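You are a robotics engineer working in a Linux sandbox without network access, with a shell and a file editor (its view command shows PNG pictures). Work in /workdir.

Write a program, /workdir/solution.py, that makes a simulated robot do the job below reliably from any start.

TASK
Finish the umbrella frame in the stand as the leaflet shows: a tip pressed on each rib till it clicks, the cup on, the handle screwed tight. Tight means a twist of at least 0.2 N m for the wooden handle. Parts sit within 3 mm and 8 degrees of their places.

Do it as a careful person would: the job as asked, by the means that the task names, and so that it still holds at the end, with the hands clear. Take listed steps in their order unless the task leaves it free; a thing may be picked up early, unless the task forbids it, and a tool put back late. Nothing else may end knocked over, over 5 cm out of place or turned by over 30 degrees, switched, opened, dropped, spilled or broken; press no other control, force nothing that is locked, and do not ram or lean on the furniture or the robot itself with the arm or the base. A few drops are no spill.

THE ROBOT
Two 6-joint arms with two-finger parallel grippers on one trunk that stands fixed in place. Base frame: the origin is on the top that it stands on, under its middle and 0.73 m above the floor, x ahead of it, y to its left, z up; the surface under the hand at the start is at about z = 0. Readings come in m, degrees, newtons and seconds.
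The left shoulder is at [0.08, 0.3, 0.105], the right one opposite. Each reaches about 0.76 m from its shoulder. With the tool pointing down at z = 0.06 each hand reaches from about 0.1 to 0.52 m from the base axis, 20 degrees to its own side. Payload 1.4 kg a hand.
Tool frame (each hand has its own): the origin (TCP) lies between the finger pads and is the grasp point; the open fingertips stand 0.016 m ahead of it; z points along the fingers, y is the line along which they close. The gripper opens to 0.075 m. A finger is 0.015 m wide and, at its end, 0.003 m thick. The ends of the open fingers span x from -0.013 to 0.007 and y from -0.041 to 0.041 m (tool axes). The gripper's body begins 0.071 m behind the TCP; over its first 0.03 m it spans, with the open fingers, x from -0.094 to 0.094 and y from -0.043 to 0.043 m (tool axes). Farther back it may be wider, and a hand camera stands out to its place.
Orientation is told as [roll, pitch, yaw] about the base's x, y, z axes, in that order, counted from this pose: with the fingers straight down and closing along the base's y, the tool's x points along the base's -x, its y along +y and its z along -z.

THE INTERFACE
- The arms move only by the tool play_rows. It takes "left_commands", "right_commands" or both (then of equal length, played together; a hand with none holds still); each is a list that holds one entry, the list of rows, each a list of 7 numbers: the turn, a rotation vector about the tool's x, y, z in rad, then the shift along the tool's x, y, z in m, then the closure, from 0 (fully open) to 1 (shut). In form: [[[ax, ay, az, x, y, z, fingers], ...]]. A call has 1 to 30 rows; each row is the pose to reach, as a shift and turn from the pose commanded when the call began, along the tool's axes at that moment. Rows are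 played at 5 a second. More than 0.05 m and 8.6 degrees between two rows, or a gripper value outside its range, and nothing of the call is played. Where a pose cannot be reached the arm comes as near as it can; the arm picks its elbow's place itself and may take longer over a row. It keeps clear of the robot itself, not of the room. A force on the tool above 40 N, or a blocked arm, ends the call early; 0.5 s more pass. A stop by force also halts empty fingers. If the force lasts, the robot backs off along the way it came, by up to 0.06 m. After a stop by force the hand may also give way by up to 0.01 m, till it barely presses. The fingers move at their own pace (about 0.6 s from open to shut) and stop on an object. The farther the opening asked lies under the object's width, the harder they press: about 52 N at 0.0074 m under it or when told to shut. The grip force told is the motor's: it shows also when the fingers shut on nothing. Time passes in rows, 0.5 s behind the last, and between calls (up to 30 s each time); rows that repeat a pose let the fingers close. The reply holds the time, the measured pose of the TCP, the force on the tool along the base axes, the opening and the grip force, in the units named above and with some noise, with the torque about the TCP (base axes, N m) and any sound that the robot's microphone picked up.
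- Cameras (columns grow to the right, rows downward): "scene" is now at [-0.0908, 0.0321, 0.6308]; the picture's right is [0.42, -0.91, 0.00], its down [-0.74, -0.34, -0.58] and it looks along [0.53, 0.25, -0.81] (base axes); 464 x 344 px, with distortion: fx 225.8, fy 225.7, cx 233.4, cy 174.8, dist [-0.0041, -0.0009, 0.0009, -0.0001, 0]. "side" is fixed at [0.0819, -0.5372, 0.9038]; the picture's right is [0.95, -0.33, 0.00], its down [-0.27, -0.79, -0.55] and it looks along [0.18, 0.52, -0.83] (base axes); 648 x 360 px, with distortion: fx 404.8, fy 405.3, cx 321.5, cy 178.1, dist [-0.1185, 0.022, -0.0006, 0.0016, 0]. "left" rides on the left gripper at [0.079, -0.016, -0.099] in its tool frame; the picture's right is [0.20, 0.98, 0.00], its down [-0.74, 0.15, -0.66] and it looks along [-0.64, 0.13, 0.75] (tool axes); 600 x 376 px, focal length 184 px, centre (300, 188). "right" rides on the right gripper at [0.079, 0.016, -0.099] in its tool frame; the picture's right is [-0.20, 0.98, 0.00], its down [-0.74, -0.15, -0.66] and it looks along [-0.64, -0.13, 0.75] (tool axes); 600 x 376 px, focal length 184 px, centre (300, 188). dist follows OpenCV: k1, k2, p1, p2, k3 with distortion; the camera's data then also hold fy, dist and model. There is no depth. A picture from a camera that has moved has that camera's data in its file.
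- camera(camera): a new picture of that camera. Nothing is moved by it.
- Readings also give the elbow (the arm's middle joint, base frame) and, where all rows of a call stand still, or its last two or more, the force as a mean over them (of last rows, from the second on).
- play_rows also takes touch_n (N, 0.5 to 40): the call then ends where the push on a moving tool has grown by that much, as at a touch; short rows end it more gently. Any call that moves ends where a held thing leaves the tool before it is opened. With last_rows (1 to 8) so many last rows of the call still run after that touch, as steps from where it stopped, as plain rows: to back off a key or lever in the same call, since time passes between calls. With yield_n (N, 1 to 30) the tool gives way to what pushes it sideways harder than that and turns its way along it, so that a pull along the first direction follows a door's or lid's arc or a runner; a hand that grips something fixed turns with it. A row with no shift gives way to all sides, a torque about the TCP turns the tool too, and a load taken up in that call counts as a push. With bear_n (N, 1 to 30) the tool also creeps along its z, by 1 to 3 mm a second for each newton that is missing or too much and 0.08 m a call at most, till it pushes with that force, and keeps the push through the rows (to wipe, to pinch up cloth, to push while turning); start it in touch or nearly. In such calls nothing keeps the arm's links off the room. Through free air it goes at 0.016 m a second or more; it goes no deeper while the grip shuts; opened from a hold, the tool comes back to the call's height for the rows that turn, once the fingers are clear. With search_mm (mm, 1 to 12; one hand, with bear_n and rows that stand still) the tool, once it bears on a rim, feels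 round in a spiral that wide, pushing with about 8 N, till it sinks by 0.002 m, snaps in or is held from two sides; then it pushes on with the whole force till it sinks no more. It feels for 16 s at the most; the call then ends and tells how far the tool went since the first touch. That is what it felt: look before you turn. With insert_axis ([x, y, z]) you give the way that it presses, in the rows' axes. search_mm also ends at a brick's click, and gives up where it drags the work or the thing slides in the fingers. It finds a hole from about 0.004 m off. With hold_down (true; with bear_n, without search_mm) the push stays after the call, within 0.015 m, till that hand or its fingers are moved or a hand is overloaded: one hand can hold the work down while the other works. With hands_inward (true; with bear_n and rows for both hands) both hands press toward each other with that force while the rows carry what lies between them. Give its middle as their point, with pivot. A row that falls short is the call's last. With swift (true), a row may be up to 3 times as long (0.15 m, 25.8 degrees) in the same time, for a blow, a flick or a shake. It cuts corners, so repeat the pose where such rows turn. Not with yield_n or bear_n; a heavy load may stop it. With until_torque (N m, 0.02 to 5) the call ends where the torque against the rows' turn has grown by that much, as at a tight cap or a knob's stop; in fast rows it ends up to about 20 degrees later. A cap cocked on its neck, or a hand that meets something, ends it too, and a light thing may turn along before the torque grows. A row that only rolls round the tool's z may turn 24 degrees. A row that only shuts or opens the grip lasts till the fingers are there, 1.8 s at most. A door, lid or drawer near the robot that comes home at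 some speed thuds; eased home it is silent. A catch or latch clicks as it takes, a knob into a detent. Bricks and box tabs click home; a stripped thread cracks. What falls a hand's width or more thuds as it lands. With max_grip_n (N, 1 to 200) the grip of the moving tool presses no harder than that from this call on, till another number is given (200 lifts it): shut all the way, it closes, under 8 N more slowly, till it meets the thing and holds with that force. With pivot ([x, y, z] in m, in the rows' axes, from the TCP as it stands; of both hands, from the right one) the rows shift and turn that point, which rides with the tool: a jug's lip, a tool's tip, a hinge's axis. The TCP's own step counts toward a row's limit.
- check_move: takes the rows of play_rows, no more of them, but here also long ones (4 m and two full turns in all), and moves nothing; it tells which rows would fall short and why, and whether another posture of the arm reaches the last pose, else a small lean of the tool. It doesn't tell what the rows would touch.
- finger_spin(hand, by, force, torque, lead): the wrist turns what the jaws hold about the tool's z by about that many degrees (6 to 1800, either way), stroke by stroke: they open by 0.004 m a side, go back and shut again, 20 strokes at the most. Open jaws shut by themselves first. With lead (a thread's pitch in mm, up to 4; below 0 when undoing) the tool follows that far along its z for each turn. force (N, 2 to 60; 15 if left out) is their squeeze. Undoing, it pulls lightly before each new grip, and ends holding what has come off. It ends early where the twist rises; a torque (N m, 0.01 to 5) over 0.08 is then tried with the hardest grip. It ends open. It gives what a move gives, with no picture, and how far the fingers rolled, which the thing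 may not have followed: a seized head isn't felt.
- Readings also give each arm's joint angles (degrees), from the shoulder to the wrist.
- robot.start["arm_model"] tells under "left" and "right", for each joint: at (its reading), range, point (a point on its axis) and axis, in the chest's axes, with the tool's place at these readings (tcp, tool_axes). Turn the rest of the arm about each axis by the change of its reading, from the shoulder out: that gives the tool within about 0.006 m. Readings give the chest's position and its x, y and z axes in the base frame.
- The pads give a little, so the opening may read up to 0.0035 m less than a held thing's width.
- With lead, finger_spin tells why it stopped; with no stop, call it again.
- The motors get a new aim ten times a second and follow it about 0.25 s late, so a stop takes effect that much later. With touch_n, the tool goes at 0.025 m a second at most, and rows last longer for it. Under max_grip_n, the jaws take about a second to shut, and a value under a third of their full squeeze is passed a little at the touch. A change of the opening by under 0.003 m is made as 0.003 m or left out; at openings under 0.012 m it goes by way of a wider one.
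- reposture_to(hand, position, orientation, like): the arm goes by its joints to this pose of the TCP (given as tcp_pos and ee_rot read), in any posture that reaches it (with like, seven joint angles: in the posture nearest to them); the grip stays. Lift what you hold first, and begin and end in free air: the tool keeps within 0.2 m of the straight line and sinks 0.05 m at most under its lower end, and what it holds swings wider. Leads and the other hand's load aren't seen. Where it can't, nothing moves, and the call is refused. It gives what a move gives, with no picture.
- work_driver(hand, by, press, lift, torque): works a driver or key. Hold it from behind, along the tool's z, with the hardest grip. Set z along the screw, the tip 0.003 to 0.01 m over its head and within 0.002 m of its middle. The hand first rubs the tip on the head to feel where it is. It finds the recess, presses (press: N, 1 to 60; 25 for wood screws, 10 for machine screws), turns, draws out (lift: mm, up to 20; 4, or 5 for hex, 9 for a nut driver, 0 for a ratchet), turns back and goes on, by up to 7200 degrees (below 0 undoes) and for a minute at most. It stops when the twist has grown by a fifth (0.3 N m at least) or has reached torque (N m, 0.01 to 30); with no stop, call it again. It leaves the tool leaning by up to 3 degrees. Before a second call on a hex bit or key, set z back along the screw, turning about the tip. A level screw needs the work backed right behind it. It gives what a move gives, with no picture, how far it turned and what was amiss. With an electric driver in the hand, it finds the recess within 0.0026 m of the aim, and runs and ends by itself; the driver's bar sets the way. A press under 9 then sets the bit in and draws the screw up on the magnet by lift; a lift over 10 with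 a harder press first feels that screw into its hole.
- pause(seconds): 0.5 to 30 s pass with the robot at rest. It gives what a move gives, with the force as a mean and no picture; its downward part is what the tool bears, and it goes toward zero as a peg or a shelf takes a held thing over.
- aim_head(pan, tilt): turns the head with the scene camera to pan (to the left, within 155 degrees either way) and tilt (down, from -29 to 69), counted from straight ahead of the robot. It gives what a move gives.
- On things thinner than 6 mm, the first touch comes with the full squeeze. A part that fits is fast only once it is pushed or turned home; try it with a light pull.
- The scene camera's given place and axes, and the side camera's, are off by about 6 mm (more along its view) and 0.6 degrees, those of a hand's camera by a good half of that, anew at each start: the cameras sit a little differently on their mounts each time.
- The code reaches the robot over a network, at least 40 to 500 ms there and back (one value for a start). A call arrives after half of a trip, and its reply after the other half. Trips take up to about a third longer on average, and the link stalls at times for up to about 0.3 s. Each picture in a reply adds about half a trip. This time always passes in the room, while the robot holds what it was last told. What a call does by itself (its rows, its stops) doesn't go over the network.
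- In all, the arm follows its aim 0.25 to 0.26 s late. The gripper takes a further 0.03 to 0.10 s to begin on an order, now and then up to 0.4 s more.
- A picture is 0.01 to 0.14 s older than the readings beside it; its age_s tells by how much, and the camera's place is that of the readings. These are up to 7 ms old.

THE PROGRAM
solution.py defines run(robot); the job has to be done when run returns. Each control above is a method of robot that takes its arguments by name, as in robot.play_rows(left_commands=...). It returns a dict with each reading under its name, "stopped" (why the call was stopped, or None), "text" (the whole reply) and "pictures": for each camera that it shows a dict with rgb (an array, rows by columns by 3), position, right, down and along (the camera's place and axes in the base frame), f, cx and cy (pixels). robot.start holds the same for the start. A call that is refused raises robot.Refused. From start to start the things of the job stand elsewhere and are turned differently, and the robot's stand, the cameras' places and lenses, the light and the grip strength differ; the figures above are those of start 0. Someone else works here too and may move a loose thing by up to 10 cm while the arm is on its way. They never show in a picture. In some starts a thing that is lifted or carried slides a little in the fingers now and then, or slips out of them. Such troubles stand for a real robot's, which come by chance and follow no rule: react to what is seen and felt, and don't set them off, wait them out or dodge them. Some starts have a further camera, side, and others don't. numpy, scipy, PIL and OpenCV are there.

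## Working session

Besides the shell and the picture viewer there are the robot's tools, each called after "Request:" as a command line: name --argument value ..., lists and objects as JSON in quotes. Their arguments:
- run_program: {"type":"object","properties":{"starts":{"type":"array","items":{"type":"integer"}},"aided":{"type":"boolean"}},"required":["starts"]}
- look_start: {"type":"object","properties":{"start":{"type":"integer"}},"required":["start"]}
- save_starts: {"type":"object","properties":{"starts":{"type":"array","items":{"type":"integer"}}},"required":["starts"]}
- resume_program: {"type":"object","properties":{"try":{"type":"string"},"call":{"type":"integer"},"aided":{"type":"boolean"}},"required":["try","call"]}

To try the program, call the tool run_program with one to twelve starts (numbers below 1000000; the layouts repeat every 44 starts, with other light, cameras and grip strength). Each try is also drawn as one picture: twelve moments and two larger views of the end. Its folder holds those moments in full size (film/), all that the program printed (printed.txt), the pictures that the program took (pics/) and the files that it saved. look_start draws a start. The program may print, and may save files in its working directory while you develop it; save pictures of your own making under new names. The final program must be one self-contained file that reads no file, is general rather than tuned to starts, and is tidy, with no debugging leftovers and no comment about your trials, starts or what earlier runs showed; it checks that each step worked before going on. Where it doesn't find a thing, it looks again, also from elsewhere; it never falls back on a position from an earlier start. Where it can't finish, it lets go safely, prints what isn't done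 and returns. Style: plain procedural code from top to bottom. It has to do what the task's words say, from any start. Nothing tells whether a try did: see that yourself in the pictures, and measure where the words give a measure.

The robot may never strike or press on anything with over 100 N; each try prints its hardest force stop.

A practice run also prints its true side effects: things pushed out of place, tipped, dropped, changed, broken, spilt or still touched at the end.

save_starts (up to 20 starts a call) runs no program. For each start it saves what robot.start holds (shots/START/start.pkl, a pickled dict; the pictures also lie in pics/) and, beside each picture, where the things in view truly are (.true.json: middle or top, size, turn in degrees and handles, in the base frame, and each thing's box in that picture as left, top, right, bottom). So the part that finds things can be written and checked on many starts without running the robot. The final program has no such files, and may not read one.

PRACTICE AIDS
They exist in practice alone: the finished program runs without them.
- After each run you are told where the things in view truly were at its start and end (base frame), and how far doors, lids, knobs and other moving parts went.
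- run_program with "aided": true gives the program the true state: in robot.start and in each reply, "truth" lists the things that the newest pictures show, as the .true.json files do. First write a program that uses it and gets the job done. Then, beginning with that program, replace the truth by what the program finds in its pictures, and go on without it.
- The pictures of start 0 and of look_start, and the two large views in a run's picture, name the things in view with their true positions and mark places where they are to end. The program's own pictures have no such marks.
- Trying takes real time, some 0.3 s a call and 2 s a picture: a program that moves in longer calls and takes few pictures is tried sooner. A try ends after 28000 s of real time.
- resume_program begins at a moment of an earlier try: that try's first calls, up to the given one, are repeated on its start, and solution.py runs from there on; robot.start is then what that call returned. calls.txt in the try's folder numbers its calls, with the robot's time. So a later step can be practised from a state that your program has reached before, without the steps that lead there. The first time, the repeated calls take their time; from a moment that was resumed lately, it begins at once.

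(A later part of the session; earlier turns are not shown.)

View /workdir/dev/a.png

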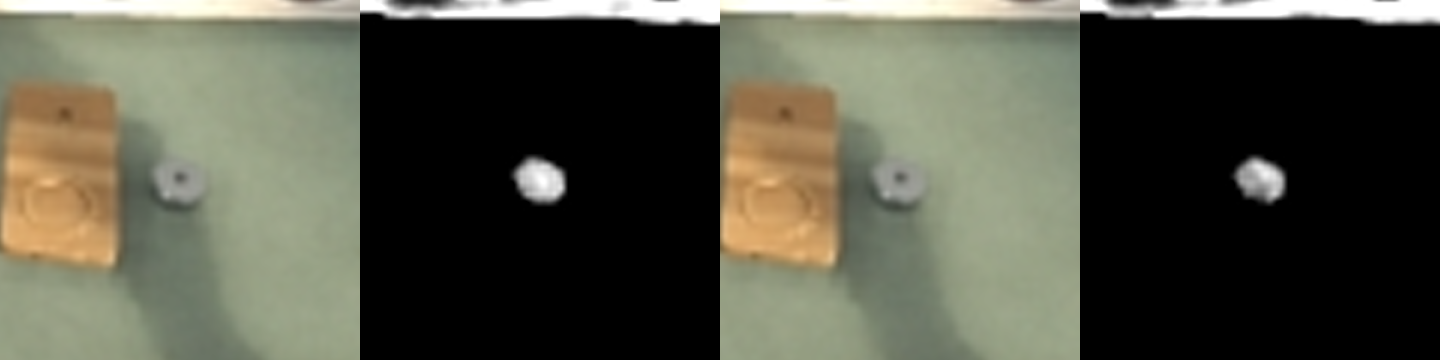

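```bash
cd /workdir; wc -l src/*; cat src/55_find.py
```

```text
    62 src/00_head.py
   171 src/10_kin.py
   200 src/20_shapes.py
   245 src/30_move.py
   275 src/40_see.py
    88 src/45_look.py
    69 src/50_begin.py
   230 src/55_find.py
   129 src/58_survey.py
   232 src/60_plan.py
   148 src/65_pick.py
   244 src/70_fit.py
    79 src/80_screw.py
    77 src/90_run.py
  2249 total


# ---------------------------------------------------------------- finding things

COUNT = {"tip": 8, "cup": 1, "handle": 1}
LYING = [math.cos(rise) * heading(yaw) + math.sin(rise) * UP for rise in np.radians([3, -22, 22, -55]) for yaw in np.arange(20) * math.pi / 10]
STANDING = [UP] + [math.cos(0.42) * UP + math.sin(0.42) * heading(yaw) for yaw in np.arange(8) * math.pi / 4]


def ramp(x, low, high):
    return np.clip((x - low) / (high - low), 0, 1)


def level_grid(low, high, step, z=0.0):
    x, y = np.meshgrid(np.arange(low[0], high[0], step), np.arange(low[1], high[1], step), indexing="ij")
    return np.dstack([x, y, np.full(x.shape, z)])


def behind_fingers(eye, points, p, R, width):
    eye, sight = (eye - p) @ R, (points - eye) @ R
    hidden = np.zeros(len(points), bool)
    for side, (beyond, end) in itertools.product((-1, 1), ((0.0012, 0.017), (0.005, 0.014), (0.012, -0.016), (0.022, -0.045))):
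        t = (side * (width / 2 + beyond) - eye[1]) / (sight[:, 1] + 1e-9)
        x, z = eye[0] + t * sight[:, 0], eye[2] + t * sight[:, 2]
        hidden |= (t > 0) & (t < 1) & (x < 0.0085) & (z < end) & (z > -0.075) & (x > z - 0.025)
    return hidden


def visible(view, points):
    """Which points are in the picture and not behind an arm, the frame or the leaflet."""
    eye, flat = view["p"], points.reshape(-1, 3)
    shaft = [(0, 0, z, 0.014) for z in np.arange(0.03, 0.15, 0.02)]
    balls = np.vstack([view["arms"], np.vstack([RING, shaft]) + np.r_[WORLD["stand"], 0], frame_balls(view.get("target"))])
    balls = balls[np.linalg.norm(balls[:, :3] - eye, axis=1) > balls[:, 3] + 0.03].astype(np.float32)
    shown = inside(view, project(view, flat)) & ((flat - eye) @ view["R"][:, 2] > 0.02)
    sight, centres = (flat[shown] - eye).astype(np.float32), balls[:, :3] - eye.astype(np.float32)
    far = np.linalg.norm(sight, axis=1, keepdims=True)
    along = sight / far @ centres.T
    hidden = ((along > np.sqrt((centres ** 2).sum(1) - balls[:, 3] ** 2)) & (along < far)).any(1)
    for hand in view["hands"].values():
        hidden |= behind_fingers(eye, flat[shown], *hand)
    if "leaflet" in WORLD:
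        planes = leaflet_solid()[:5]
        toward, outside = sight @ planes[:, :3].T, planes[:, :3] @ eye - planes[:, 3] - 0.004
        t = -outside / (toward + 1e-9)
        hidden |= np.where(toward < 0, t, 0).max(1) < np.where(toward > 0, t, 1).min(1).clip(max=1)
    shown[shown] = ~hidden
    return shown.reshape(points.shape[:-1])


def colours(view):
    """How much each pixel looks like each thing, going by its colour against the table's."""
    if "colours" not in view:
        grid = level_grid((0.0, -0.45), (0.6, 0.55), 0.012)
        logs = np.log(view["rgb"] + 6)
        below = sample(logs, project(view, grid))[visible(view, grid)]
        if len(below) > 150:
            green = 2 * below[:, 1] - below[:, 0] - below[:, 2]
            WORLD["table"][view["camera"]] = np.median(below[np.abs(green - np.percentile(green, 75)) < 0.04], 0)
        logs = logs - WORLD["table"].get(view["camera"], np.log(np.float32([135, 149, 130])))
        red, blue, light = logs[..., 0] - logs[..., 1], logs[..., 2] - logs[..., 1], logs[..., 1]
        view["colours"] = dict(
            table=ramp(np.hypot(red, blue), 0.1, 0.05), board=ramp(np.hypot(red - 0.33, blue + 0.23), 0.19, 0.11),
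            cup=ramp(np.hypot(red - 0.09, blue - 0.105), 0.09, 0.05) * ramp(light, -0.65, -0.35),
            tip=ramp(red + 0.6 * blue, 0.33, 0.62),
            handle=ramp(red, 0.12, 0.2) * ramp(red, 0.75, 0.55) * ramp(light, -0.1, -0.35) * ramp(red + 1.3 * blue, 0.04, 0.13))
    return view["colours"]


def seen_as(view, kind, points):
    return sample(colours(view)[kind], project(view, points))


def find_wall(view):
    """How far ahead the table ends."""
    grid = level_grid(WORLD["stand"][:2] + 0.1, WORLD["stand"][:2] + (0.6, 0.35), 0.005)
    shown = visible(view, grid)
    table = ((seen_as(view, "table", grid) - 0.4) * shown).sum(1)
    return float(grid[np.cumsum(table).argmax(), 0, 0])


def find_leaflet(views, near, reach, step):
    """The leaflet's front left corner and the way it leans, and how well its lower edges show there."""
    corners = level_grid(near[:2] - reach, near[:2] + reach, step).reshape(-1, 1, 3)
    best = (-1.0, None)
    for yaw in np.radians(np.arange(-16, 16.1, 1)):
        along, rising = heading(yaw - math.pi / 2), heading(yaw) * math.sin(LEAFLET_LEAN) + UP * math.cos(LEAFLET_LEAN)
        edges = [(along * s, rising) for s in np.linspace(0.01, LEAFLET_WIDTH - 0.01, 14)]
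        edges += [(along * s + rising * h, along * way) for h in (0.01, 0.03, 0.05) for s, way in ((0, 1), (LEAFLET_WIDTH, -1))]
        points, inward = np.array(edges).transpose(1, 0, 2)
        score = np.mean([sum(seen_as(view, "table", corners + points - d * inward) - seen_as(view, "table", corners + points + d * inward)
                             for d in (0.004, 0.01)).mean(1) for view in views], 0) / 2
        best = max(best, (float(score.max()), (corners[score.argmax(), 0], float(yaw))), key=lambda b: b[0])
    return best[1], best[0]


def find_boards(views, low, high, step, boards):
    """Fits the boards (size, yaws to try, where it was last seen or None) to the wood that the views show."""
    grid = level_grid(low, high, step)
    wood, weight = np.zeros(grid.shape[:2], np.float32), np.full(grid.shape[:2], 0.3, np.float32)
    for view in views:
        shown = visible(view, grid[::2, ::2] + UP * 0.006).repeat(2, 0).repeat(2, 1)[:grid.shape[0], :grid.shape[1]]
        footprint = np.minimum(*(seen_as(view, "board", grid + UP * z) for z in (0.001, BOARD_TOP)))
        table = np.maximum(*(seen_as(view, "table", grid + UP * z) for z in (0.001, BOARD_TOP)))
        wood, weight = wood + shown * (footprint - table), weight + shown
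    wood, found = (wood / weight).astype(np.float32), []
    for size, yaws, last in boards:
        half = int((math.hypot(*size) / 2 + 0.012) / step)
        around, best = level_grid((-half, -half), (half + 0.5, half + 0.5), 1)[..., :2] * step, (-1.0, None)
        for yaw in yaws:
            out = (np.abs(around @ rz(yaw)[:2, :2]) - np.array(size) / 2).max(2)
            kernel = (np.clip(-out / step, -0.5, 0.5) * np.where(out > 0, out < 0.012, 0.25 + 0.75 * (out > -0.012))).astype(np.float32)
            score = cv2.filter2D(wood, -1, kernel / np.abs(kernel).sum(), borderType=cv2.BORDER_CONSTANT)
            if last:
                score = score - 60 * (((grid - last["centre"]) ** 2).sum(2) + (0.1 * (yaw - last["yaw"])) ** 2)
            centre = grid.reshape(-1, 3)[score.argmax()]
            best = max(best, (float(score.max()), dict(centre=centre, yaw=float(yaw), size=size, top=BOARD_TOP)), key=lambda b: b[0])
        found.append(dict(best[1], score=best[0]))
        wood[(np.abs((grid - best[1]["centre"]) @ rz(best[1]["yaw"]))[..., :2] < np.array(size) / 2).all(2)] = 0
    return found


def skin_balls(kind, axis):
    """Balls about a part's middle that fill what shows in its own colour; the cup's wall mirrors the table."""
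    if kind != "cup":
        return part_balls(dict(kind=kind, base=-axis * SHAPES[kind]["height"] / 2, axis=axis))
    return np.array([(*(turn_onto(UP, axis) @ (0.0135 * heading(a) + UP * 0.0075)), 0.0055) for a in np.arange(12) * math.pi / 6])


def resting(kind, axis, middles):
    """The height of a part's middle where it rests with this axis on what is under it."""
    points = (skin(kind)[::2, ::4, :3].reshape(-1, 3) - UP * SHAPES[kind]["height"] / 2) @ turn_onto(UP, axis).T
    points = points[np.argsort(points[:, 2])]
    points = points[np.unique(np.round(points[:, :2] / SHAPES[kind]["height"] * 4) @ [1, 100], return_index=True)[1]]
    return (support_under(middles[:, None] + points) - points[:, 2]).max(1)


def match_part(views, images, kind, seed):
    """The poses near a seed in which a resting part's silhouette best covers its colour, the best first."""
    shape = SHAPES[kind]
    step = 0.0012 if kind == "tip" else 0.0022
    half, reach = int(shape["height"] * 0.5 / step + 8), 11
    half += 6 * (kind == "cup")
    middles = level_grid(seed[:2] - reach * step, seed[:2] + reach * step, step).reshape(-1, 3)
    axes = STANDING if kind == "cup" else [UP] + LYING[:None if support_under(seed + 0.04 * np.array(LYING[:20])).any() else 20]
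    placed = [middles + np.outer(resting(kind, axis, middles), UP) for axis in axes]
    scores, weight = np.zeros((len(axes), len(middles))), 0.05
    for view, image in zip(views, images):
        u = unit(np.cross(seed - view["p"], view["R"][:, 1]))
        frame = np.array([u, unit(np.cross(seed - view["p"], u))])
        size = half + 3 * reach
        plane = level_grid((-size, -size), (size + 0.5, size + 0.5), 1)[..., :2] * step
        shown = visible(view, (seed + plane @ frame)[::3, ::3]).repeat(3, 0).repeat(3, 1)[:2 * size + 1, :2 * size + 1]
        share = shown[size - half:size + half, size - half:size + half].mean()
        if share < 0.3:
            continue
        patch = sample(image, project(view, seed + plane @ frame))
        inner, trust = plane[3 * reach:-3 * reach, 3 * reach:-3 * reach], min(1.0, 0.25 / norm(seed - view["p"]))
        weight += trust * share
        for i, axis in enumerate(axes):
            balls = skin_balls(kind, axis)
            out = (np.linalg.norm(inner[:, :, None] - balls[:, :3] @ frame.T, axis=3) - balls[:, 3]).min(2)
            within, rim = ramp(out, step / 2, -step / 2), ramp(out, -step / 2, step / 2) * (out < 3.5 * step)
            response = cv2.filter2D(patch * shown, -1, within / within.sum()) - cv2.filter2D(patch, -1, rim / rim.sum())
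            response = (response + cv2.dilate(response, np.ones((5, 5), np.uint8))) / 2
            scores[i] += trust * sample(response, ((placed[i] - seed) @ frame.T / step + size)[:, ::-1])
    poses = []
    for axis, points, score in zip(axes, placed, scores / weight):
        if 0.1 < abs(axis[2]) < 0.95:
            uphill = unit(axis * [1, 1, 0]) * shape["height"] / 2 * (-2 if kind == "cup" else np.sign(axis[2]))
            score = score - 0.04 - 0.3 * (support_under(points + uphill, 0.002) <= support_under(points - uphill))
        score = score - 0.3 * np.abs(points[:, 2] - points[:, 2].min())
        poses.append(dict(kind=kind, base=points[score.argmax()] - axis * shape["height"] / 2, axis=axis, score=float(score.max())))
    return sorted(poses, key=lambda pose: -pose["score"])


def on_table(views, spot):
    """Whether the table or a board shows on both sides of a spot."""
    ring = spot * [1, 1, 0] + 0.045 * np.array(LYING[:20])
    shown = np.max([visible(view, ring) * np.maximum(seen_as(view, "table", ring), seen_as(view, "board", ring)) for view in views], 0)
    return np.minimum(shown[:10], shown[10:]).max() > 0.4


def find_parts(views, kind, low, high, most):
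    """The parts of one kind that the views show within a rectangle of the table, each as a list of likely poses."""
    images = [colours(view)[kind].copy() for view in views]
    step, size = (0.003, 0.003) if kind == "tip" else (0.005, 0.008)
    grid = level_grid(low, high, step)
    grid[..., 2] = support_under(grid) + {"tip": 0.006, "cup": 0.016, "handle": 0.015}[kind]
    pixels = [project(view, grid) for view in views]
    shown = [visible(view, grid[::2, ::2]).repeat(2, 0).repeat(2, 1)[:grid.shape[0], :grid.shape[1]] for view in views]
    untried, found = (grid[..., 0] < WORLD["wall"] - 0.02), []
    for _ in range(most + 6):
        evidence = sum(s * sample(image, uv) for s, image, uv in zip(shown, images, pixels)) / (sum(shown) + 0.2)
        evidence = cv2.morphologyEx(evidence.astype(np.float32), cv2.MORPH_TOPHAT, np.ones((11, 11), np.uint8))
        evidence = cv2.GaussianBlur(evidence, (0, 0), size / step) * untried
        if evidence.max() < 0.12:
            break
        seed = grid.reshape(-1, 3)[evidence.argmax()]
        poses = match_part(views, images, kind, seed)
        untried &= np.linalg.norm(grid - seed, axis=2) > 2.5 * size
        if poses[0]["score"] > {"tip": 0.15, "cup": 0.25, "handle": 0.25}[kind] and on_table(views, seed):
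            found.append(poses)
            for view, image in zip(views, images):
                for ball in skin_balls(kind, poses[0]["axis"]) + np.r_[middle_of(poses[0]), 0]:
                    radius = (ball[3] + 0.003) * view["f"][0] / max((ball[:3] - view["p"]) @ view["R"][:, 2], 0.03)
                    cv2.circle(image, tuple(np.clip(project(view, ball[:3]), -1e4, 1e4).round().astype(int)), int(radius + 1.5), 0, -1)
    return sorted(found, key=lambda poses: -poses[0]["score"])[:most]


def refine(views, poses):
    """The better of a part's likeliest pose and the one that points the other way, once fitted to the close views that show it."""
    fits = []
    for part in (poses[0], next((pose for pose in poses if pose["axis"] @ poses[0]["axis"] < -0.8), poses[1])):
        tilt = 0.2 if 0.1 < abs(part["axis"][2]) < 0.95 else 0.02
        each = [fit_part([view], part, (0.005, 0.0005, tilt, 0.2), (4, 3, 2, 1.5, 1, 1)) for view in views]
        weights = np.array([scores[0] for _, scores in each]) ** 2 + 1e-6
        axis, middle = (weights @ [read(fit) for fit, _ in each] / weights.sum() for read in (lambda fit: fit["axis"], middle_of))
        part = dict(part, axis=unit(axis), base=middle - unit(axis) * SHAPES[part["kind"]]["height"] / 2)
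        fits.append((math.sqrt(weights.mean()) + part["score"], part))
        part["fit"] = math.sqrt(weights.mean())  #dbg
    log("      refine", poses[0]["kind"], [(round(p["score"], 2), round(s - p["score"], 2)) for s, p in fits])  #dbg
    return max(fits, key=lambda fit: fit[0])[1]


def shows(view, part):
    """How much of a part's colour a view shows where the part should be."""
    points = skin_balls(part["kind"], part["axis"])[:, :3] + middle_of(part)
    shown = visible(view, points)
    return float((seen_as(view, part["kind"], points) * shown).sum() / max(shown.sum(), 1))
```

```bash
cd /workdir; cat src/58_survey.py; cat dev/f4.py
```

```text
# ---------------------------------------------------------------- keeping track of things

def update_parts(views, low, high, close):
    """Puts what the views show within a rectangle of the table in place of what was known there; distant views only cast doubt."""
    def in_sight(part):
        within = (low < middle_of(part)[:2]).all() and (middle_of(part)[:2] < high).all()
        return within and any(visible(view, part_balls(part)[:, :3] + UP * 0.005).mean() > 0.7 for view in views)

    for kind in COUNT if views else ():
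        loose = COUNT[kind] - (len(WORLD["tipped"]) if kind == "tip" else kind in WORLD["on stud"])
        loose -= sum(arm["held"] is not None and arm["held"]["kind"] == kind for arm in ARM.values())
        found = [refine(views, poses) if close else poses[0] for poses in find_parts(views, kind, low, high, loose)] if loose else []
        found = [part for part in found if part["score"] > 0.5 or all(norm(middle_of(part) - spot) > 0.02 for spot in WORLD["refuted"])]
        unseen = [part for part in WORLD["parts"] if part["kind"] == kind and all(norm(middle_of(part) - middle_of(new)) > 0.015 for new in found)]
        found += [dict(part, score=part["score"] * (0.5 if in_sight(part) else 1)) for part in unseen if not (close and in_sight(part))]
        WORLD["parts"] = [part for part in WORLD["parts"] if part["kind"] != kind] + sorted(found, key=lambda part: -part["score"])[:loose]


def survey(views):
    """Finds the boards and the loose parts on the whole table."""
    low, high = np.array([-0.05, -0.55]), np.array([WORLD["wall"], 0.6])
    WORLD["boards"] = find_boards(views, low, high, 0.003, [(size, np.radians(np.arange(-90, 90, 2)), None) for size in BOARD_SIZES])
    update_parts(views, low, high, close=False)
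    for b in WORLD["boards"]: log("board", mm(b["centre"]), round(b["yaw"] / DEG), round(b["score"], 2))  #dbg
    for p in WORLD["parts"]: log("  part", show(p))  #dbg


def overview(pan=0, tilt=55):
    """A picture from the head, placed by the stand."""
    take(LINK["robot"].aim_head(pan=pan, tilt=tilt))
    view = picture_from("scene")
    fitted, score = fit_to_stand(view, WORLD["stand"], (0.007, 0.011))
    return fitted if score > 0.15 else view


def inspect(part, side):
    """Renews what is known around a part by two looks from above; returns the part as it is now, or None if it is gone."""
    spot = middle_of(part)
    views = views_of(spot, 2, side)
    if not views:
        WORLD["parts"] = [other for other in WORLD["parts"] if other is not part]
    for i, board in enumerate(WORLD["boards"] if views else ()):
        if (np.abs((spot - board["centre"]) @ rz(board["yaw"]))[:2] - np.array(board["size"]) / 2).max() < 0.04:
            tried = (board["size"], board["yaw"] + np.radians(np.arange(-5, 5.1, 1)), board)
            WORLD["boards"][i] = find_boards(views, board["centre"][:2] - 0.14, board["centre"][:2] + 0.14, 0.0015, [tried])[0]
            log("   board moved", mm(WORLD["boards"][i]["centre"] - board["centre"]), round((WORLD["boards"][i]["yaw"] - board["yaw"]) / DEG))  #dbg
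    update_parts(views, spot[:2] - 0.075, spot[:2] + 0.075, close=True)
    near = [other for other in WORLD["parts"] if other["kind"] == part["kind"] and norm(middle_of(other) - spot) < 0.03]
    if not near:
        WORLD["refuted"].append(spot)
        WORLD["lost"] = spot
    return min(near, key=lambda other: norm(middle_of(other) - spot), default=None)


def views_of(spot, count, favoured=None):
    """Pictures of a spot on the table from above and from directions well apart, by whichever hand gets a good look."""
    def cost(option):
        return option[0] + sum(0.5 * max(0.0, 0.65 - angle_between(option[3], spot - view["p"])) for view in views)

    room, options, views = obstacles(), [], []
    for side, turn, lean, height, short in itertools.product(SIGN, (0, -0.4, 0.4, -0.8, 0.8, -1.2, 1.2), (-0.4, -0.1, 0.2, 0.5),
                                                             (0.07, 0.12, 0.17, 0.24), (-0.03, 0.02, 0.08, 0.16)):
        yaw = yaw_of(spot - arm_base(side)) + turn
        q = joints_for(side, spot - short * heading(yaw) + UP * height, tool_axes(yaw, lean))
        if comfort(side, q, WIDEST, room) > 0.4 and clearance(side, q, WIDEST, room) > 0.016:
            view = view_from(side, q, PARKED)
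            sight = spot - view["p"]
            if angle_between(sight, view["R"][:, 2]) < 36 * DEG:
                hidden = 1 - visible(view, spot + UP * 0.005 + 0.012 * np.array(LYING[:20:4])).mean()
                options.append((norm(sight) + 0.15 * angle_between(sight, -UP) + 0.4 * hidden + 0.05 * (side != favoured) + 0.03 * RANDOM.random(),
                                side, q, sight))
    for _ in range(count + 3):
        if options and len(views) < count:
            options.sort(key=cost)
            _, side, q, _ = options.pop(0)
            if norm((tool(OTHER[side])[0] - spot)[:2]) < 0.2:
                park(OTHER[side])
            if travel(side, q, WIDEST):
                views.append(look(side))
    return views


def search(kind, near=None):
    """Looks for a part that isn't where it was: near a spot, from the head, and last with the hands all over the table."""
    def found():
        return any(part["kind"] == kind and part["score"] > 0.2 for part in WORLD["parts"])

    log("SEARCH", kind, near)  #dbg
    views = [] if near is None else views_of(near * [1, 1, 0], 2)
    for side in SIGN:
        park(side)
    survey([overview()] + views)
    spots = [WORLD["stand"] + (x, y, 0) for x, y in ((0, 0.09), (0, -0.09), (0.17, 0.12), (0.1, -0.2))]
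    spots += [np.array([x, y, 0.0]) for x, y in ((0.13, 0.14), (0.13, -0.14), (0.2, 0.36), (0.2, -0.36), (0.45, 0.38), (0.42, -0.38))]
    for spot in spots:
        if not found():
            update_parts(views_of(spot, 1), spot[:2] - 0.2, spot[:2] + 0.2, close=False)
    return found()


def get_ready():
    """Finds the stand, the room and the parts, and calibrates both arms; tells whether that worked."""
    for side in SIGN:
        raise_arm(side)
    for pan, tilt in ((0, 55), (12, 50), (-12, 60), (0, 40)):
        take(LINK["robot"].aim_head(pan=pan, tilt=tilt))
        scene = picture_from("scene")
        WORLD["stand"], score = find_stand(scene)
        log("stand", mm(WORLD["stand"]), score, truth("frame stand", WORLD["stand"]))  #dbg
        if score > 0.15:
            break
    else:
        return False
    WORLD["wall"] = find_wall(scene) - 0.005
    WORLD["leaflet"] = find_leaflet([scene], WORLD["stand"] + (0.13, -0.05, 0), 0.12, 0.005)[0]
    views = []
    for side in SIGN:
        views += calibrate_arm(side)
        park(side)
    if min(len(arm["seen"]) for arm in ARM.values()) < 2:
        return False
    views = recentre(views)
    scene = overview()
    WORLD["wall"] = find_wall(scene) - 0.005
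    WORLD["leaflet"] = find_leaflet([scene], WORLD["leaflet"][0], 0.03, 0.002)[0]
    survey([scene] + views)
    return True
from lib import *
def log(*a): pass
L = runlog('039_start26'); ims = []
cup = np.array([0.356, -0.239, 0.016])
for i in (48, 492, 513):
    if not L[i]['tag'].startswith('picture'): continue
    restore(L[i + 1]); v = logview(L, i); v, sc = fit_to_stand(v, WORLD['stand'], (0.007, 0.011)); c = cup + WORLD['stand'] - [0.387, 0.02, 0]
    col = colours(v); logs = np.log(v['rgb'] + 6) - WORLD['table']['scene']
    pts = c + 0.012 * np.array(LYING[:20:4]); l = sample(logs, project(v, pts)); print(i, np.round(np.c_[l[:, 0] - l[:, 1], l[:, 2] - l[:, 1], l[:, 1]], 2).tolist())
    l = sample(logs, project(v, c * [1, 1, 0] + [[0.04, -0.01, 0], [-0.04, -0.01, 0], [0, -0.04, 0], [0, -0.1, 0]])); print('  around', np.round(np.c_[l[:, 0] - l[:, 1], l[:, 2] - l[:, 1], l[:, 1]], 2).tolist())
    ims += [crop(v, c, 30, 6), crop(v, c, 30, 6, img=np.dstack([col['cup'] * 255] * 3))]
cv2.imwrite('a.png', np.hstack(ims[:4]))
```

```bash
cd /workdir; cat dev/lib.py; cat src/90_run.py; cat src/00_head.py
```

```text
import sys,os,glob,json
sys.path.insert(0,'/workdir/dev')
from sheet import sheet
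from truths import things
for _f in sorted(glob.glob('/workdir/src/*.py')): exec(compile(open(_f).read(),_f,'exec'))
def log(*a): print(*a)
WORLD.update({"turn":0.0,"tipped":set(),"on stud":[],"parts":[],"boards":[]})
def runlog(run):
    return pickle.load(open(glob.glob(f'/workdir/runs/{run}*')[0]+'/log.pkl' if '_' not in run else f'/workdir/runs/{run}/log.pkl','rb'))
def restore(e):
    _restore(e)
    for a in ARM.values(): a.setdefault("trail",[])
def _restore(e):
    a,w=pickle.loads(e['state']); ARM.clear(); ARM.update(a); WORLD.clear(); WORLD.update({"turn":0.0}); WORLD.update(w)
def logview(L,i):
    e=L[i]; c=list(e['pictures'])[0]; v=make_view(e['pictures'][c]); v['raw']=np.asarray(e['pictures'][c]['rgb']); v['cam']=v['camera']=c; v['n']=i; v['arms']=e.get('arms'); v['hands']=e.get('hands',{}); v['truth']=e.get('truth')
    if 'view' in e: v['p'],v['R']=e['view']; v['tool']=e['tool']; v['q']=e.get('q'); v['side']=c
    return v
def logviews(L): return {i:logview(L,i) for i,e in enumerate(L) if e['tag'].startswith('picture')}
def crop(v,c,half,k,pts=(),gamma=1.0,img=None,col=(0,255,255)):
    u=project(v,np.array(c)) if len(c)==3 else np.array(c,float)
    M=np.array([[k,0,-k*(u[0]-half)],[0,k,-k*(u[1]-half)]],float)
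    img=v.get('raw',v['rgb']) if img is None else img
    im=cv2.warpAffine((255*np.clip(img[...,::-1]/255,0,1)**gamma).astype(np.uint8),M,(int(2*half*k),)*2,flags=cv2.INTER_CUBIC)
    if len(pts):
        for q in project(v,np.array(pts)[:,:3]): cv2.circle(im,tuple(((q-u+half)*k).round().astype(int)),1,col,-1)
    return cv2.rotate(im,cv2.ROTATE_180) if v.get('cam') in SIGN else im
def whole(v,k=1,pts=(),img=None):
    img=v.get('raw',v['rgb']) if img is None else img
    im=cv2.resize(np.clip(img[...,::-1],0,255).astype(np.uint8),None,fx=k,fy=k,interpolation=cv2.INTER_CUBIC)
    if len(pts):
        for u in project(v,np.array(pts)[:,:3]): cv2.circle(im,tuple(np.clip((u+0.5)*k-0.5,-1e4,1e4).round().astype(int)),1,(0,255,255),-1)
    return cv2.rotate(im,cv2.ROTATE_180) if v.get('cam') in SIGN else im
def data(run):
    D=pickle.load(open(f'/workdir/dev/data/{run}.pkl','rb')); ARM.clear(); ARM.update(D['ARM']); WORLD.clear(); WORLD.update(D['WORLD'])
    for v in D['cal']+D['close']+[D['scene']]: v.update(rgb=cv2.GaussianBlur(v['raw'].astype(np.float32),(0,0),0.6),size=v['raw'].shape[:2],hands={},camera=v['cam'])
    WORLD['table']={}
    D['off']=WORLD['stand']-D['st']
    return D
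RUNS=sorted((os.path.basename(f)[:-4] for f in glob.glob('/workdir/dev/data/*.pkl')),key=lambda r:int(r.split('start')[1]))
NAMES={'tip':'red rib tip','cup':'silver tip cup','handle':'wooden handle'}


# ---------------------------------------------------------------- the job

def fetch(kind):
    """Gets a part of this kind into a hand; returns that hand, or None."""
    misses = 0
    for attempt in range(16):
        if "lost" in WORLD or all(part["kind"] != kind for part in WORLD["parts"]):
            if not search(kind, WORLD.pop("lost", None)):
                return None
        parts = [part for part in WORLD["parts"] if part["kind"] == kind]
        plan = (best_picks(parts) or [dict(part=parts[attempt % len(parts)], side=None, value=0.0)])[0]
        log("PLAN", show(plan["part"]), plan["side"], "value %.2f" % plan["value"])  #dbg
        part = inspect(plan["part"], plan["side"])
        options = best_picks([part]) if part else []
        on_peg = part and kind == "tip" and is_standing(part)
        if part and not on_peg and (not options or misses > 2) and nudge(part):
            misses = 0
        elif options and (options[0]["value"] > 0.5 * plan["value"] or attempt % 3 == 2):
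            pick = next(filter(reach_for, options), None)
            if pick and pick_up(pick):
                return pick["side"]
            misses += 1 if pick else 3
    return None


def mount(kind):
    """Fetches a part of this kind and fits it on the frame; tells whether that worked."""
    for attempt in range(6):
        side = fetch(kind)
        if side is None:
            return False
        for _ in range(2):
            place = still_held(side) and abs(ARM[side]["picked"]["skew"]) < 45 and hover(side)
            if place and watch(OTHER[side], place[0]) and fit(side, *place):
                log("=== MOUNTED", kind, place[0])  #dbg
                return True
        if still_held(side) and not set_down(side):
            return False
    return False


def let_go():
    """Lays down whatever is still in a hand and takes both arms out of the way."""
    for side in SIGN:
        if still_held(side):
            set_down(side)
    for side in (*SIGN, *SIGN):
        if "leaflet" in WORLD:
            park(side)


def assemble():
    """Does the leaflet's steps in their order; returns what is left undone."""
    if not get_ready():
        return "everything, as the stand wasn't made out"
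    while len(WORLD["tipped"]) < COUNT["tip"]:
        if not mount("tip"):
            return "%d of the tips, the cup and the handle" % (COUNT["tip"] - len(WORLD["tipped"]))
    if not mount("cup"):
        return "the cup and the handle"
    if not mount("handle"):
        return "the handle"
    return None if screw_tight() else "screwing the handle tight"


def run(robot):
    begin(robot)
    try:
        undone = "; ".join(filter(None, [assemble(), *WORLD["undone"]]))
        print("Not done: %s." % undone if undone else "The frame is finished.")
    except Exception:  #dbg
        import traceback; log(traceback.format_exc()); print("CRASH")  #dbg
    finally:
        let_go()
        dump()  #dbg
"""Finishes the umbrella frame: eight tips pressed on the ribs, the cup on the stud, the handle screwed tight.

The stand serves as the measuring frame: each arm is calibrated on pictures of it, and while one hand
brings a part the other hand's camera watches from the side. Lengths are in metres, angles in radians.
"""
import functools
import itertools
import math
import re
import pickle, builtins, time  #dbg

import cv2
import numpy as np
from scipy.optimize import least_squares
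from scipy.sparse.csgraph import dijkstra
from scipy.spatial.distance import cdist
from scipy.spatial.transform import Rotation

LINK = {}   # the robot and its last readings
ARM = {}    # for each side: commanded pose, opening, calibration, camera mount, what it holds
WORLD = {}  # the stand, wall, leaflet, boards and loose parts, as last seen

UP = np.array([0.0, 0.0, 1.0])
SIGN = {"left": 1.0, "right": -1.0}
OTHER = {"left": "right", "right": "left"}
DEG = math.pi / 180
RANDOM = np.random.default_rng(0)
np.set_printoptions(precision=4, suppress=True, linewidth=200)  #dbg
DBG = {"log": [], "file": None, "t0": time.time()}  #dbg
def log(*a):  #dbg
    if DBG["file"] is None: DBG["file"] = open("log.txt", "w")  #dbg
    builtins.print("[%d %.0fs]" % (len(DBG["log"]) - 1, LINK.get("reply", {}).get("t", 0)), *a, file=DBG["file"], flush=True)  #dbg
def mm(v):  #dbg
    return np.round(np.array(v) * 1000, 1)  #dbg
def note(tag, r):  #dbg
    import copy  #dbg
    d = {k: v for k, v in r.items() if k != "pictures"}  #dbg
    d["tag"] = tag  #dbg
    d["state"] = pickle.dumps((ARM, {k: v for k, v in WORLD.items() if k != "views"}))  #dbg
    d["pictures"] = {c: dict(p) for c, p in r.get("pictures", {}).items()}  #dbg
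    if "truth" in r: DBG["truth"] = r["truth"]  #dbg
    for t in r.get("truth", []):  #dbg
        if t["name"] == "frame stand": DBG["stand0"] = np.array(t["centre"]) * [1, 1, 0]  #dbg
    DBG["log"].append(d)  #dbg
def dump():  #dbg
    log("real time", round(time.time() - DBG["t0"]), "cpu", round(time.process_time()))  #dbg
    pickle.dump(DBG["log"], open("log.pkl", "wb"))  #dbg
    pickle.dump((ARM, {k: v for k, v in WORLD.items() if k != "views"}), open("state.pkl", "wb"))  #dbg
def resume(robot, run, i):  #dbg
    e = pickle.load(open(f"/workdir/runs/{run}/log.pkl", "rb"))[i]  #dbg
    a, w = pickle.loads(e["state"]); ARM.update(a); WORLD.update(w)  #dbg
    LINK.update(robot=robot, reply=robot.start, heard=""); note("start", robot.start)  #dbg
def truth(name, near):  #dbg
    ts = [t for t in DBG.get("truth", []) if name in t["name"] and "board" not in t["name"] and "leaflet" not in t["name"] and (name == "cup" or "cup" not in t["name"])]  #dbg
    if not ts: return None  #dbg
    t = min(ts, key=lambda t: np.linalg.norm(np.array(t["centre"]) - near))  #dbg
    return t["centre"], t["yaw"], t["tilt"]  #dbg
def truth_error(part):  #dbg
    t = truth(part["kind"], middle_of(part))  #dbg
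    return "%s %s" % (mm(middle_of(part) - WORLD["stand"] - (t[0] - DBG["stand0"])), t[2]) if t and "stand0" in DBG else None  #dbg
def show(p):  #dbg
    return "%s %s yaw %d tilt %d score %.2f fit %.2f err %s" % (p["kind"], mm(middle_of(p)).round(), yaw_of(p["axis"]) / DEG, angle_between(p["axis"], UP) / DEG, p.get("score", 0), p.get("fit", 0), truth_error(p))  #dbg
```

```bash
cd /workdir; cat src/30_move.py
```

```text
# ---------------------------------------------------------------- moving

WIDEST = 0.075
# Margins and numbers of random poses with which a way is sought, one after the other.
EFFORTS = ((0.022, 40), (0.022, 120), (0.015, 120), (0.011, 120))
PARKED, TURNED_AWAY = np.radians([[-55, -38, 85, 60, 90, 0], [-100, -12, 75, 85, 90, 0]])


def rows_to(side, poses):
    """The rows for these poses; their turns go on smoothly past half a turn."""
    (p0, R0), rows, last = ARM[side]["command"], [], np.zeros(3)
    closure = min(1.0, max(0.0, 1 - ARM[side]["opening"] / WIDEST))
    for p, R in poses:
        turn = rotvec(R0.T @ R)
        last = min(turn, turn - 2 * math.pi * unit(turn), key=lambda v: norm(v - last))
        rows.append([*map(float, last), *map(float, R0.T @ (p - p0)), closure])
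    return {side + "_commands": [rows]}


def take(reply):
    LINK["reply"] = reply
    LINK["heard"] += str(reply.get("heard", "")) + " "
    note("move", reply)  #dbg
    if reply.get("heard"): log("   HEARD", reply["heard"])  #dbg


def anchor(side, pose=None):
    """After a stop the commanded pose is known only roughly; this commands it, or another pose, anew in absolute terms."""
    if not ARM[side]["adrift"]:
        return
    p, R = pose or ARM[side]["command"]
    turn = Rotation.from_matrix(R @ DOWN_POSE.T).as_euler("xyz", degrees=True)
    like = np.insert(np.degrees(ik(side, p, R)), 2, 0.0)
    try:
        reply = LINK["robot"].reposture_to(hand=side, position=[*map(float, p)], orientation=[*map(float, turn)], like=[*map(float, like)])
    except LINK["robot"].Refused:
        log("   REFUSED anchor")  #dbg
        return
    ARM[side].update(command=(p, R), adrift=False)
    take(reply)


def play(side, poses, **options):
    """Plays the poses as rows; tells whether they all were played."""
    for i in range(0, len(poses), 30):
        batch = poses[i:i + 30]
        reply = LINK["robot"].play_rows(**rows_to(side, batch), **options)
        ARM[side]["command"] = batch[-1]
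        take(reply)
        short = re.search(r"out of reach.*?row (\d+)", reply["text"])
        if reply["stopped"] or short: log("   STOP", reply["stopped"], [l for l in reply["text"].split("\n") if "reach" in l])  #dbg
        if reply["stopped"]:
            for each in SIGN:
                ARM[each].update(command=read_pose(each), adrift=True)
            return False
        if short:
            ARM[side].update(command=batch[int(short[1]) - 1], adrift=True)
            anchor(side, read_pose(side))
            return False
    return True


def reachable(side, poses, ahead=()):
    """Asks the robot whether it would play these poses and those ahead of them; None if the last is out of reach by any way."""
    poses = [*poses[::-math.ceil(len(poses) / (30 - len(ahead)))][::-1], *ahead]
    try:
        reply = LINK["robot"].check_move(**rows_to(side, poses))
    except LINK["robot"].Refused:
        log("   REFUSED check")  #dbg
        return False
    note("check", reply)  #dbg
    if "fall short" in reply["text"]: log("   CHECK", len(poses), reply["text"][:250])  #dbg
    return None if "no clear posture" in reply["text"] else "fall short" not in reply["text"]


def joint_line(side, qa, qb, step=0.04, turn=8 * DEG):
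    """Poses along a straight line in the joints, no farther apart than step and turn."""
    n = 1
    while True:
        poses = [fk(side, qa + (qb - qa) * k / n) for k in range(n + 1)]
        worst = max(max(norm(b[0] - a[0]) / step, norm(rotvec(a[1].T @ b[1])) / turn) for a, b in zip(poses, poses[1:]))
        if worst < 1:
            return poses[1:]
        n = max(n + 1, math.ceil(n * worst))


def through(side, points, **pace):
    """Poses from the present command through these joint values."""
    points = [commanded(side), *np.clip(points, *LIMITS.T)]
    return [pose for qa, qb in zip(points, points[1:]) for pose in joint_line(side, qa, qb, **pace)]


def led(side, points):
    """The commands that take joints with friction through these values, which begin where they are."""
    return [q + friction_lag(side, q, np.tanh((qb - qa) / 0.002)) for qa, qb in zip(points, points[1:]) for q in (qa, qb)]


def find_way(side, start, goal, room, refused, margin, count):
    """Joint values to pass through on a short way that keeps a margin from the room, or None.
    It tries the straight way unless that was refused, then ways by so many random poses at a time and by poses that the arm came by."""
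    arm = ARM[side]
    opening = max(arm["opening"], LINK["reply"][side + "_grip_width"])
    ends = [(fk(side, q)[0], clearance(side, q, opening, room, arm["held"])) for q in (start, goal)]

    def free(q):
        p = fk(side, q)[0]
        need = min(margin, *(0.8 * gap - 0.002 + 0.15 * norm(p - end) for end, gap in ends))
        return clearance(side, q, opening, room, arm["held"]) >= need

    def open_between(qa, qb):
        n = 2 + int(norm((qb - qa) * weights) / 0.012)
        return all(free(qa + (qb - qa) * t) for t in RANDOM.permutation(np.arange(1, n) / n))

    weights = np.array([0.45, 0.4, 0.35, 0.25, 0.18, 0.13])
    nodes, verdicts = [start, goal], {(0, 1): False} if refused else {}
    for spread in (0, 0.15, 0.3, 0.5, 0.7):
        more = arm["trail"][-8:] + [PARKED] if spread == 0.3 else []
        for _ in range(count if spread else 0):
            q = start + (goal - start) * RANDOM.choice([0, 1, RANDOM.random()], p=[0.3, 0.3, 0.4])
            more.append(q + spread * (RANDOM.normal(size=6) * [0.6, 0.6, 0.7, 0.8, 0.9, 1.3] + [0, -0.7, -0.3, 0, 0, 0]))
        nodes += [q for q in more if slack(q) > min(2 * DEG, slack(start), slack(goal)) and free(q)]
        cost = cdist(nodes * weights, nodes * weights) + 0.02
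        for _ in range(2 * count):
            for edge, is_open in verdicts.items():
                if not is_open:
                    cost[edge] = cost[edge[::-1]] = 0
            length, before = dijkstra(cost, indices=0, return_predecessors=True)
            if not np.isfinite(length[1]):
                break
            way = [1]
            while way[0]:
                way.insert(0, before[way[0]])
            for edge in map(tuple, map(sorted, zip(way, way[1:]))):
                if edge not in verdicts:
                    verdicts[edge] = open_between(nodes[edge[0]], nodes[edge[1]])
                if not verdicts[edge]:
                    break
            else:
                return [nodes[i] for i in way[1:]]
    return None


def back_out(side):
    """Draws a hand straight up or back where it stands in touch with something."""
    def room_at(q):
        return clearance(side, q, LINK["reply"][side + "_grip_width"], obstacles(), ARM[side]["held"]) if slack(q) > -5 * DEG else -1.0

    p, R = tool(side)
    for way, far in itertools.product((UP, unit(UP - R[:, 2]), -R[:, 2]), (0.025, 0.045)) if room_at(joints_now(side)) < -0.001 else ():
        if room_at(joints_for(side, p + way * far, R)) > 0.003:
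            log("   BACK OUT", side, mm(p), way, far, mm(room_at(joints_now(side))))  #dbg
            slide(side, p + way * far, R, step=0.008)
            break


def travel(side, goal, opening=None, then=(), make_room=True):
    """Takes the arm to these joint values, clear of everything, if it can go on from there; tells whether it arrived."""
    arm, other = ARM[side], OTHER[side]
    opening = arm["opening"] if opening is None else opening
    near_base = norm((fk(side, goal)[0] - arm_base(other))[:2]) < 0.17
    blocked = min(apart(arm_balls(side, q, opening), arm_balls(other, joints_now(other), ARM[other]["opening"])) for q in (goal, *then)) < 0.03
    back_out(side)
    anchor(side)
    for attempt in range(4):
        if (near_base or blocked or attempt == 1) and make_room:
            park(other, TURNED_AWAY if near_base else PARKED)
        start, room, before, verdict = joints_now(side), obstacles(arm=other), arm["opening"], None
        arm["opening"] = opening
        way = next(filter(None, (find_way(side, start, goal, room, attempt > 1, *effort) for effort in EFFORTS)), None)
        if way:
            poses = through(side, led(side, [start] + way))
            verdict = reachable(side, poses, [fk(side, q) for q in (goal, *then)])
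            if verdict:
                arm["trail"] += [start] + way
                return play(side, poses + poses[-1:])
        else: log("   NO WAY", side, np.degrees(goal))  #dbg
        arm["opening"] = before
        if verdict is None and (attempt or not make_room or is_parked(other)):
            break
    return False


def slide(side, p, R, step=0.012):
    """Takes the tool along a straight line."""
    p0, R0 = tool(side)
    turn = rotvec(R @ R0.T)
    n = math.ceil(max(norm(p - p0) / step, norm(turn) / (5 * DEG), 1))
    line = [joints_for(side, p0 + (p - p0) * k / n, rot(turn * k / n) @ R0) for k in range(n + 1)]
    if any(q is None for q in line):
        return False
    points = led(side, line)[1::2]
    return play(side, through(side, points + points[-1:]))


def settle(side, p, R, tolerance, tries=5, above=UP):
    """Comes down on a pose again and again, as the joints stick, and learns from each miss how far they trail."""
    goal, higher = joints_for(side, p, R), joints_for(side, p + above * 0.007, R)
    if goal is None or higher is None:
        return False
    ways = np.where(goal - higher < -1e-4, -1.0, 1.0)
    run_up = goal - higher + ways * 0.6 * DEG
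    anchor(side)
    for _ in range(tries):
        back, aim = led(side, [joints_now(side), goal - run_up])[1], goal + friction_lag(side, goal, ways)
        if not play(side, through(side, [back, back] + [aim - share * run_up for share in (1, 0.6, 0.35, 0.2, 0.1, 0.04, 0.01, 0)], step=0.03)):
            return False
        short, miss = ways * (goal - joints_now(side)), tool(side)[0] - p
        ARM[side]["drag"] = np.clip(ARM[side]["drag"] + 0.45 * short * [ways > 0, ways < 0], -0.8 * DEG, 0.8 * DEG)
        log("      settle", mm(miss), np.degrees(commanded(side) - joints_now(side)).round(1))  #dbg
        if norm(miss[:2]) < tolerance and abs(miss[2]) < 0.002:
            break
    return True


def creep(side, shift, step=0.003):
    """Goes on by a small shift, keeping the lead that the command has over the joints."""
    p, R = tool(side)
    n = max(math.ceil(norm(shift) / step), 1)
    line = [joints_for(side, p + shift * k / n, R) for k in range(n + 1)]
    if any(q is None for q in line):
        return False
    points = [commanded(side) + q - line[0] for q in line[1:]]
    return play(side, through(side, points + points[-1:]))


def ease_off(side):
    play(side, through(side, [joints_now(side)] * 2))


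def grip(side, opening, **options):
    """Opens or shuts the fingers where they are; tells how wide they end."""
    ARM[side]["opening"] = opening
    play(side, [ARM[side]["command"]] * 3, **options)
    return LINK["reply"][side + "_grip_width"]


def is_parked(side):
    return min(norm(posture - joints_now(side)) for posture in (PARKED, TURNED_AWAY)) < 0.1


def park(side, posture=PARKED):
    """Takes an arm out to its own side, high above the table."""
    return norm(posture - joints_now(side)) < 0.1 or travel(side, posture, make_room=False)
```

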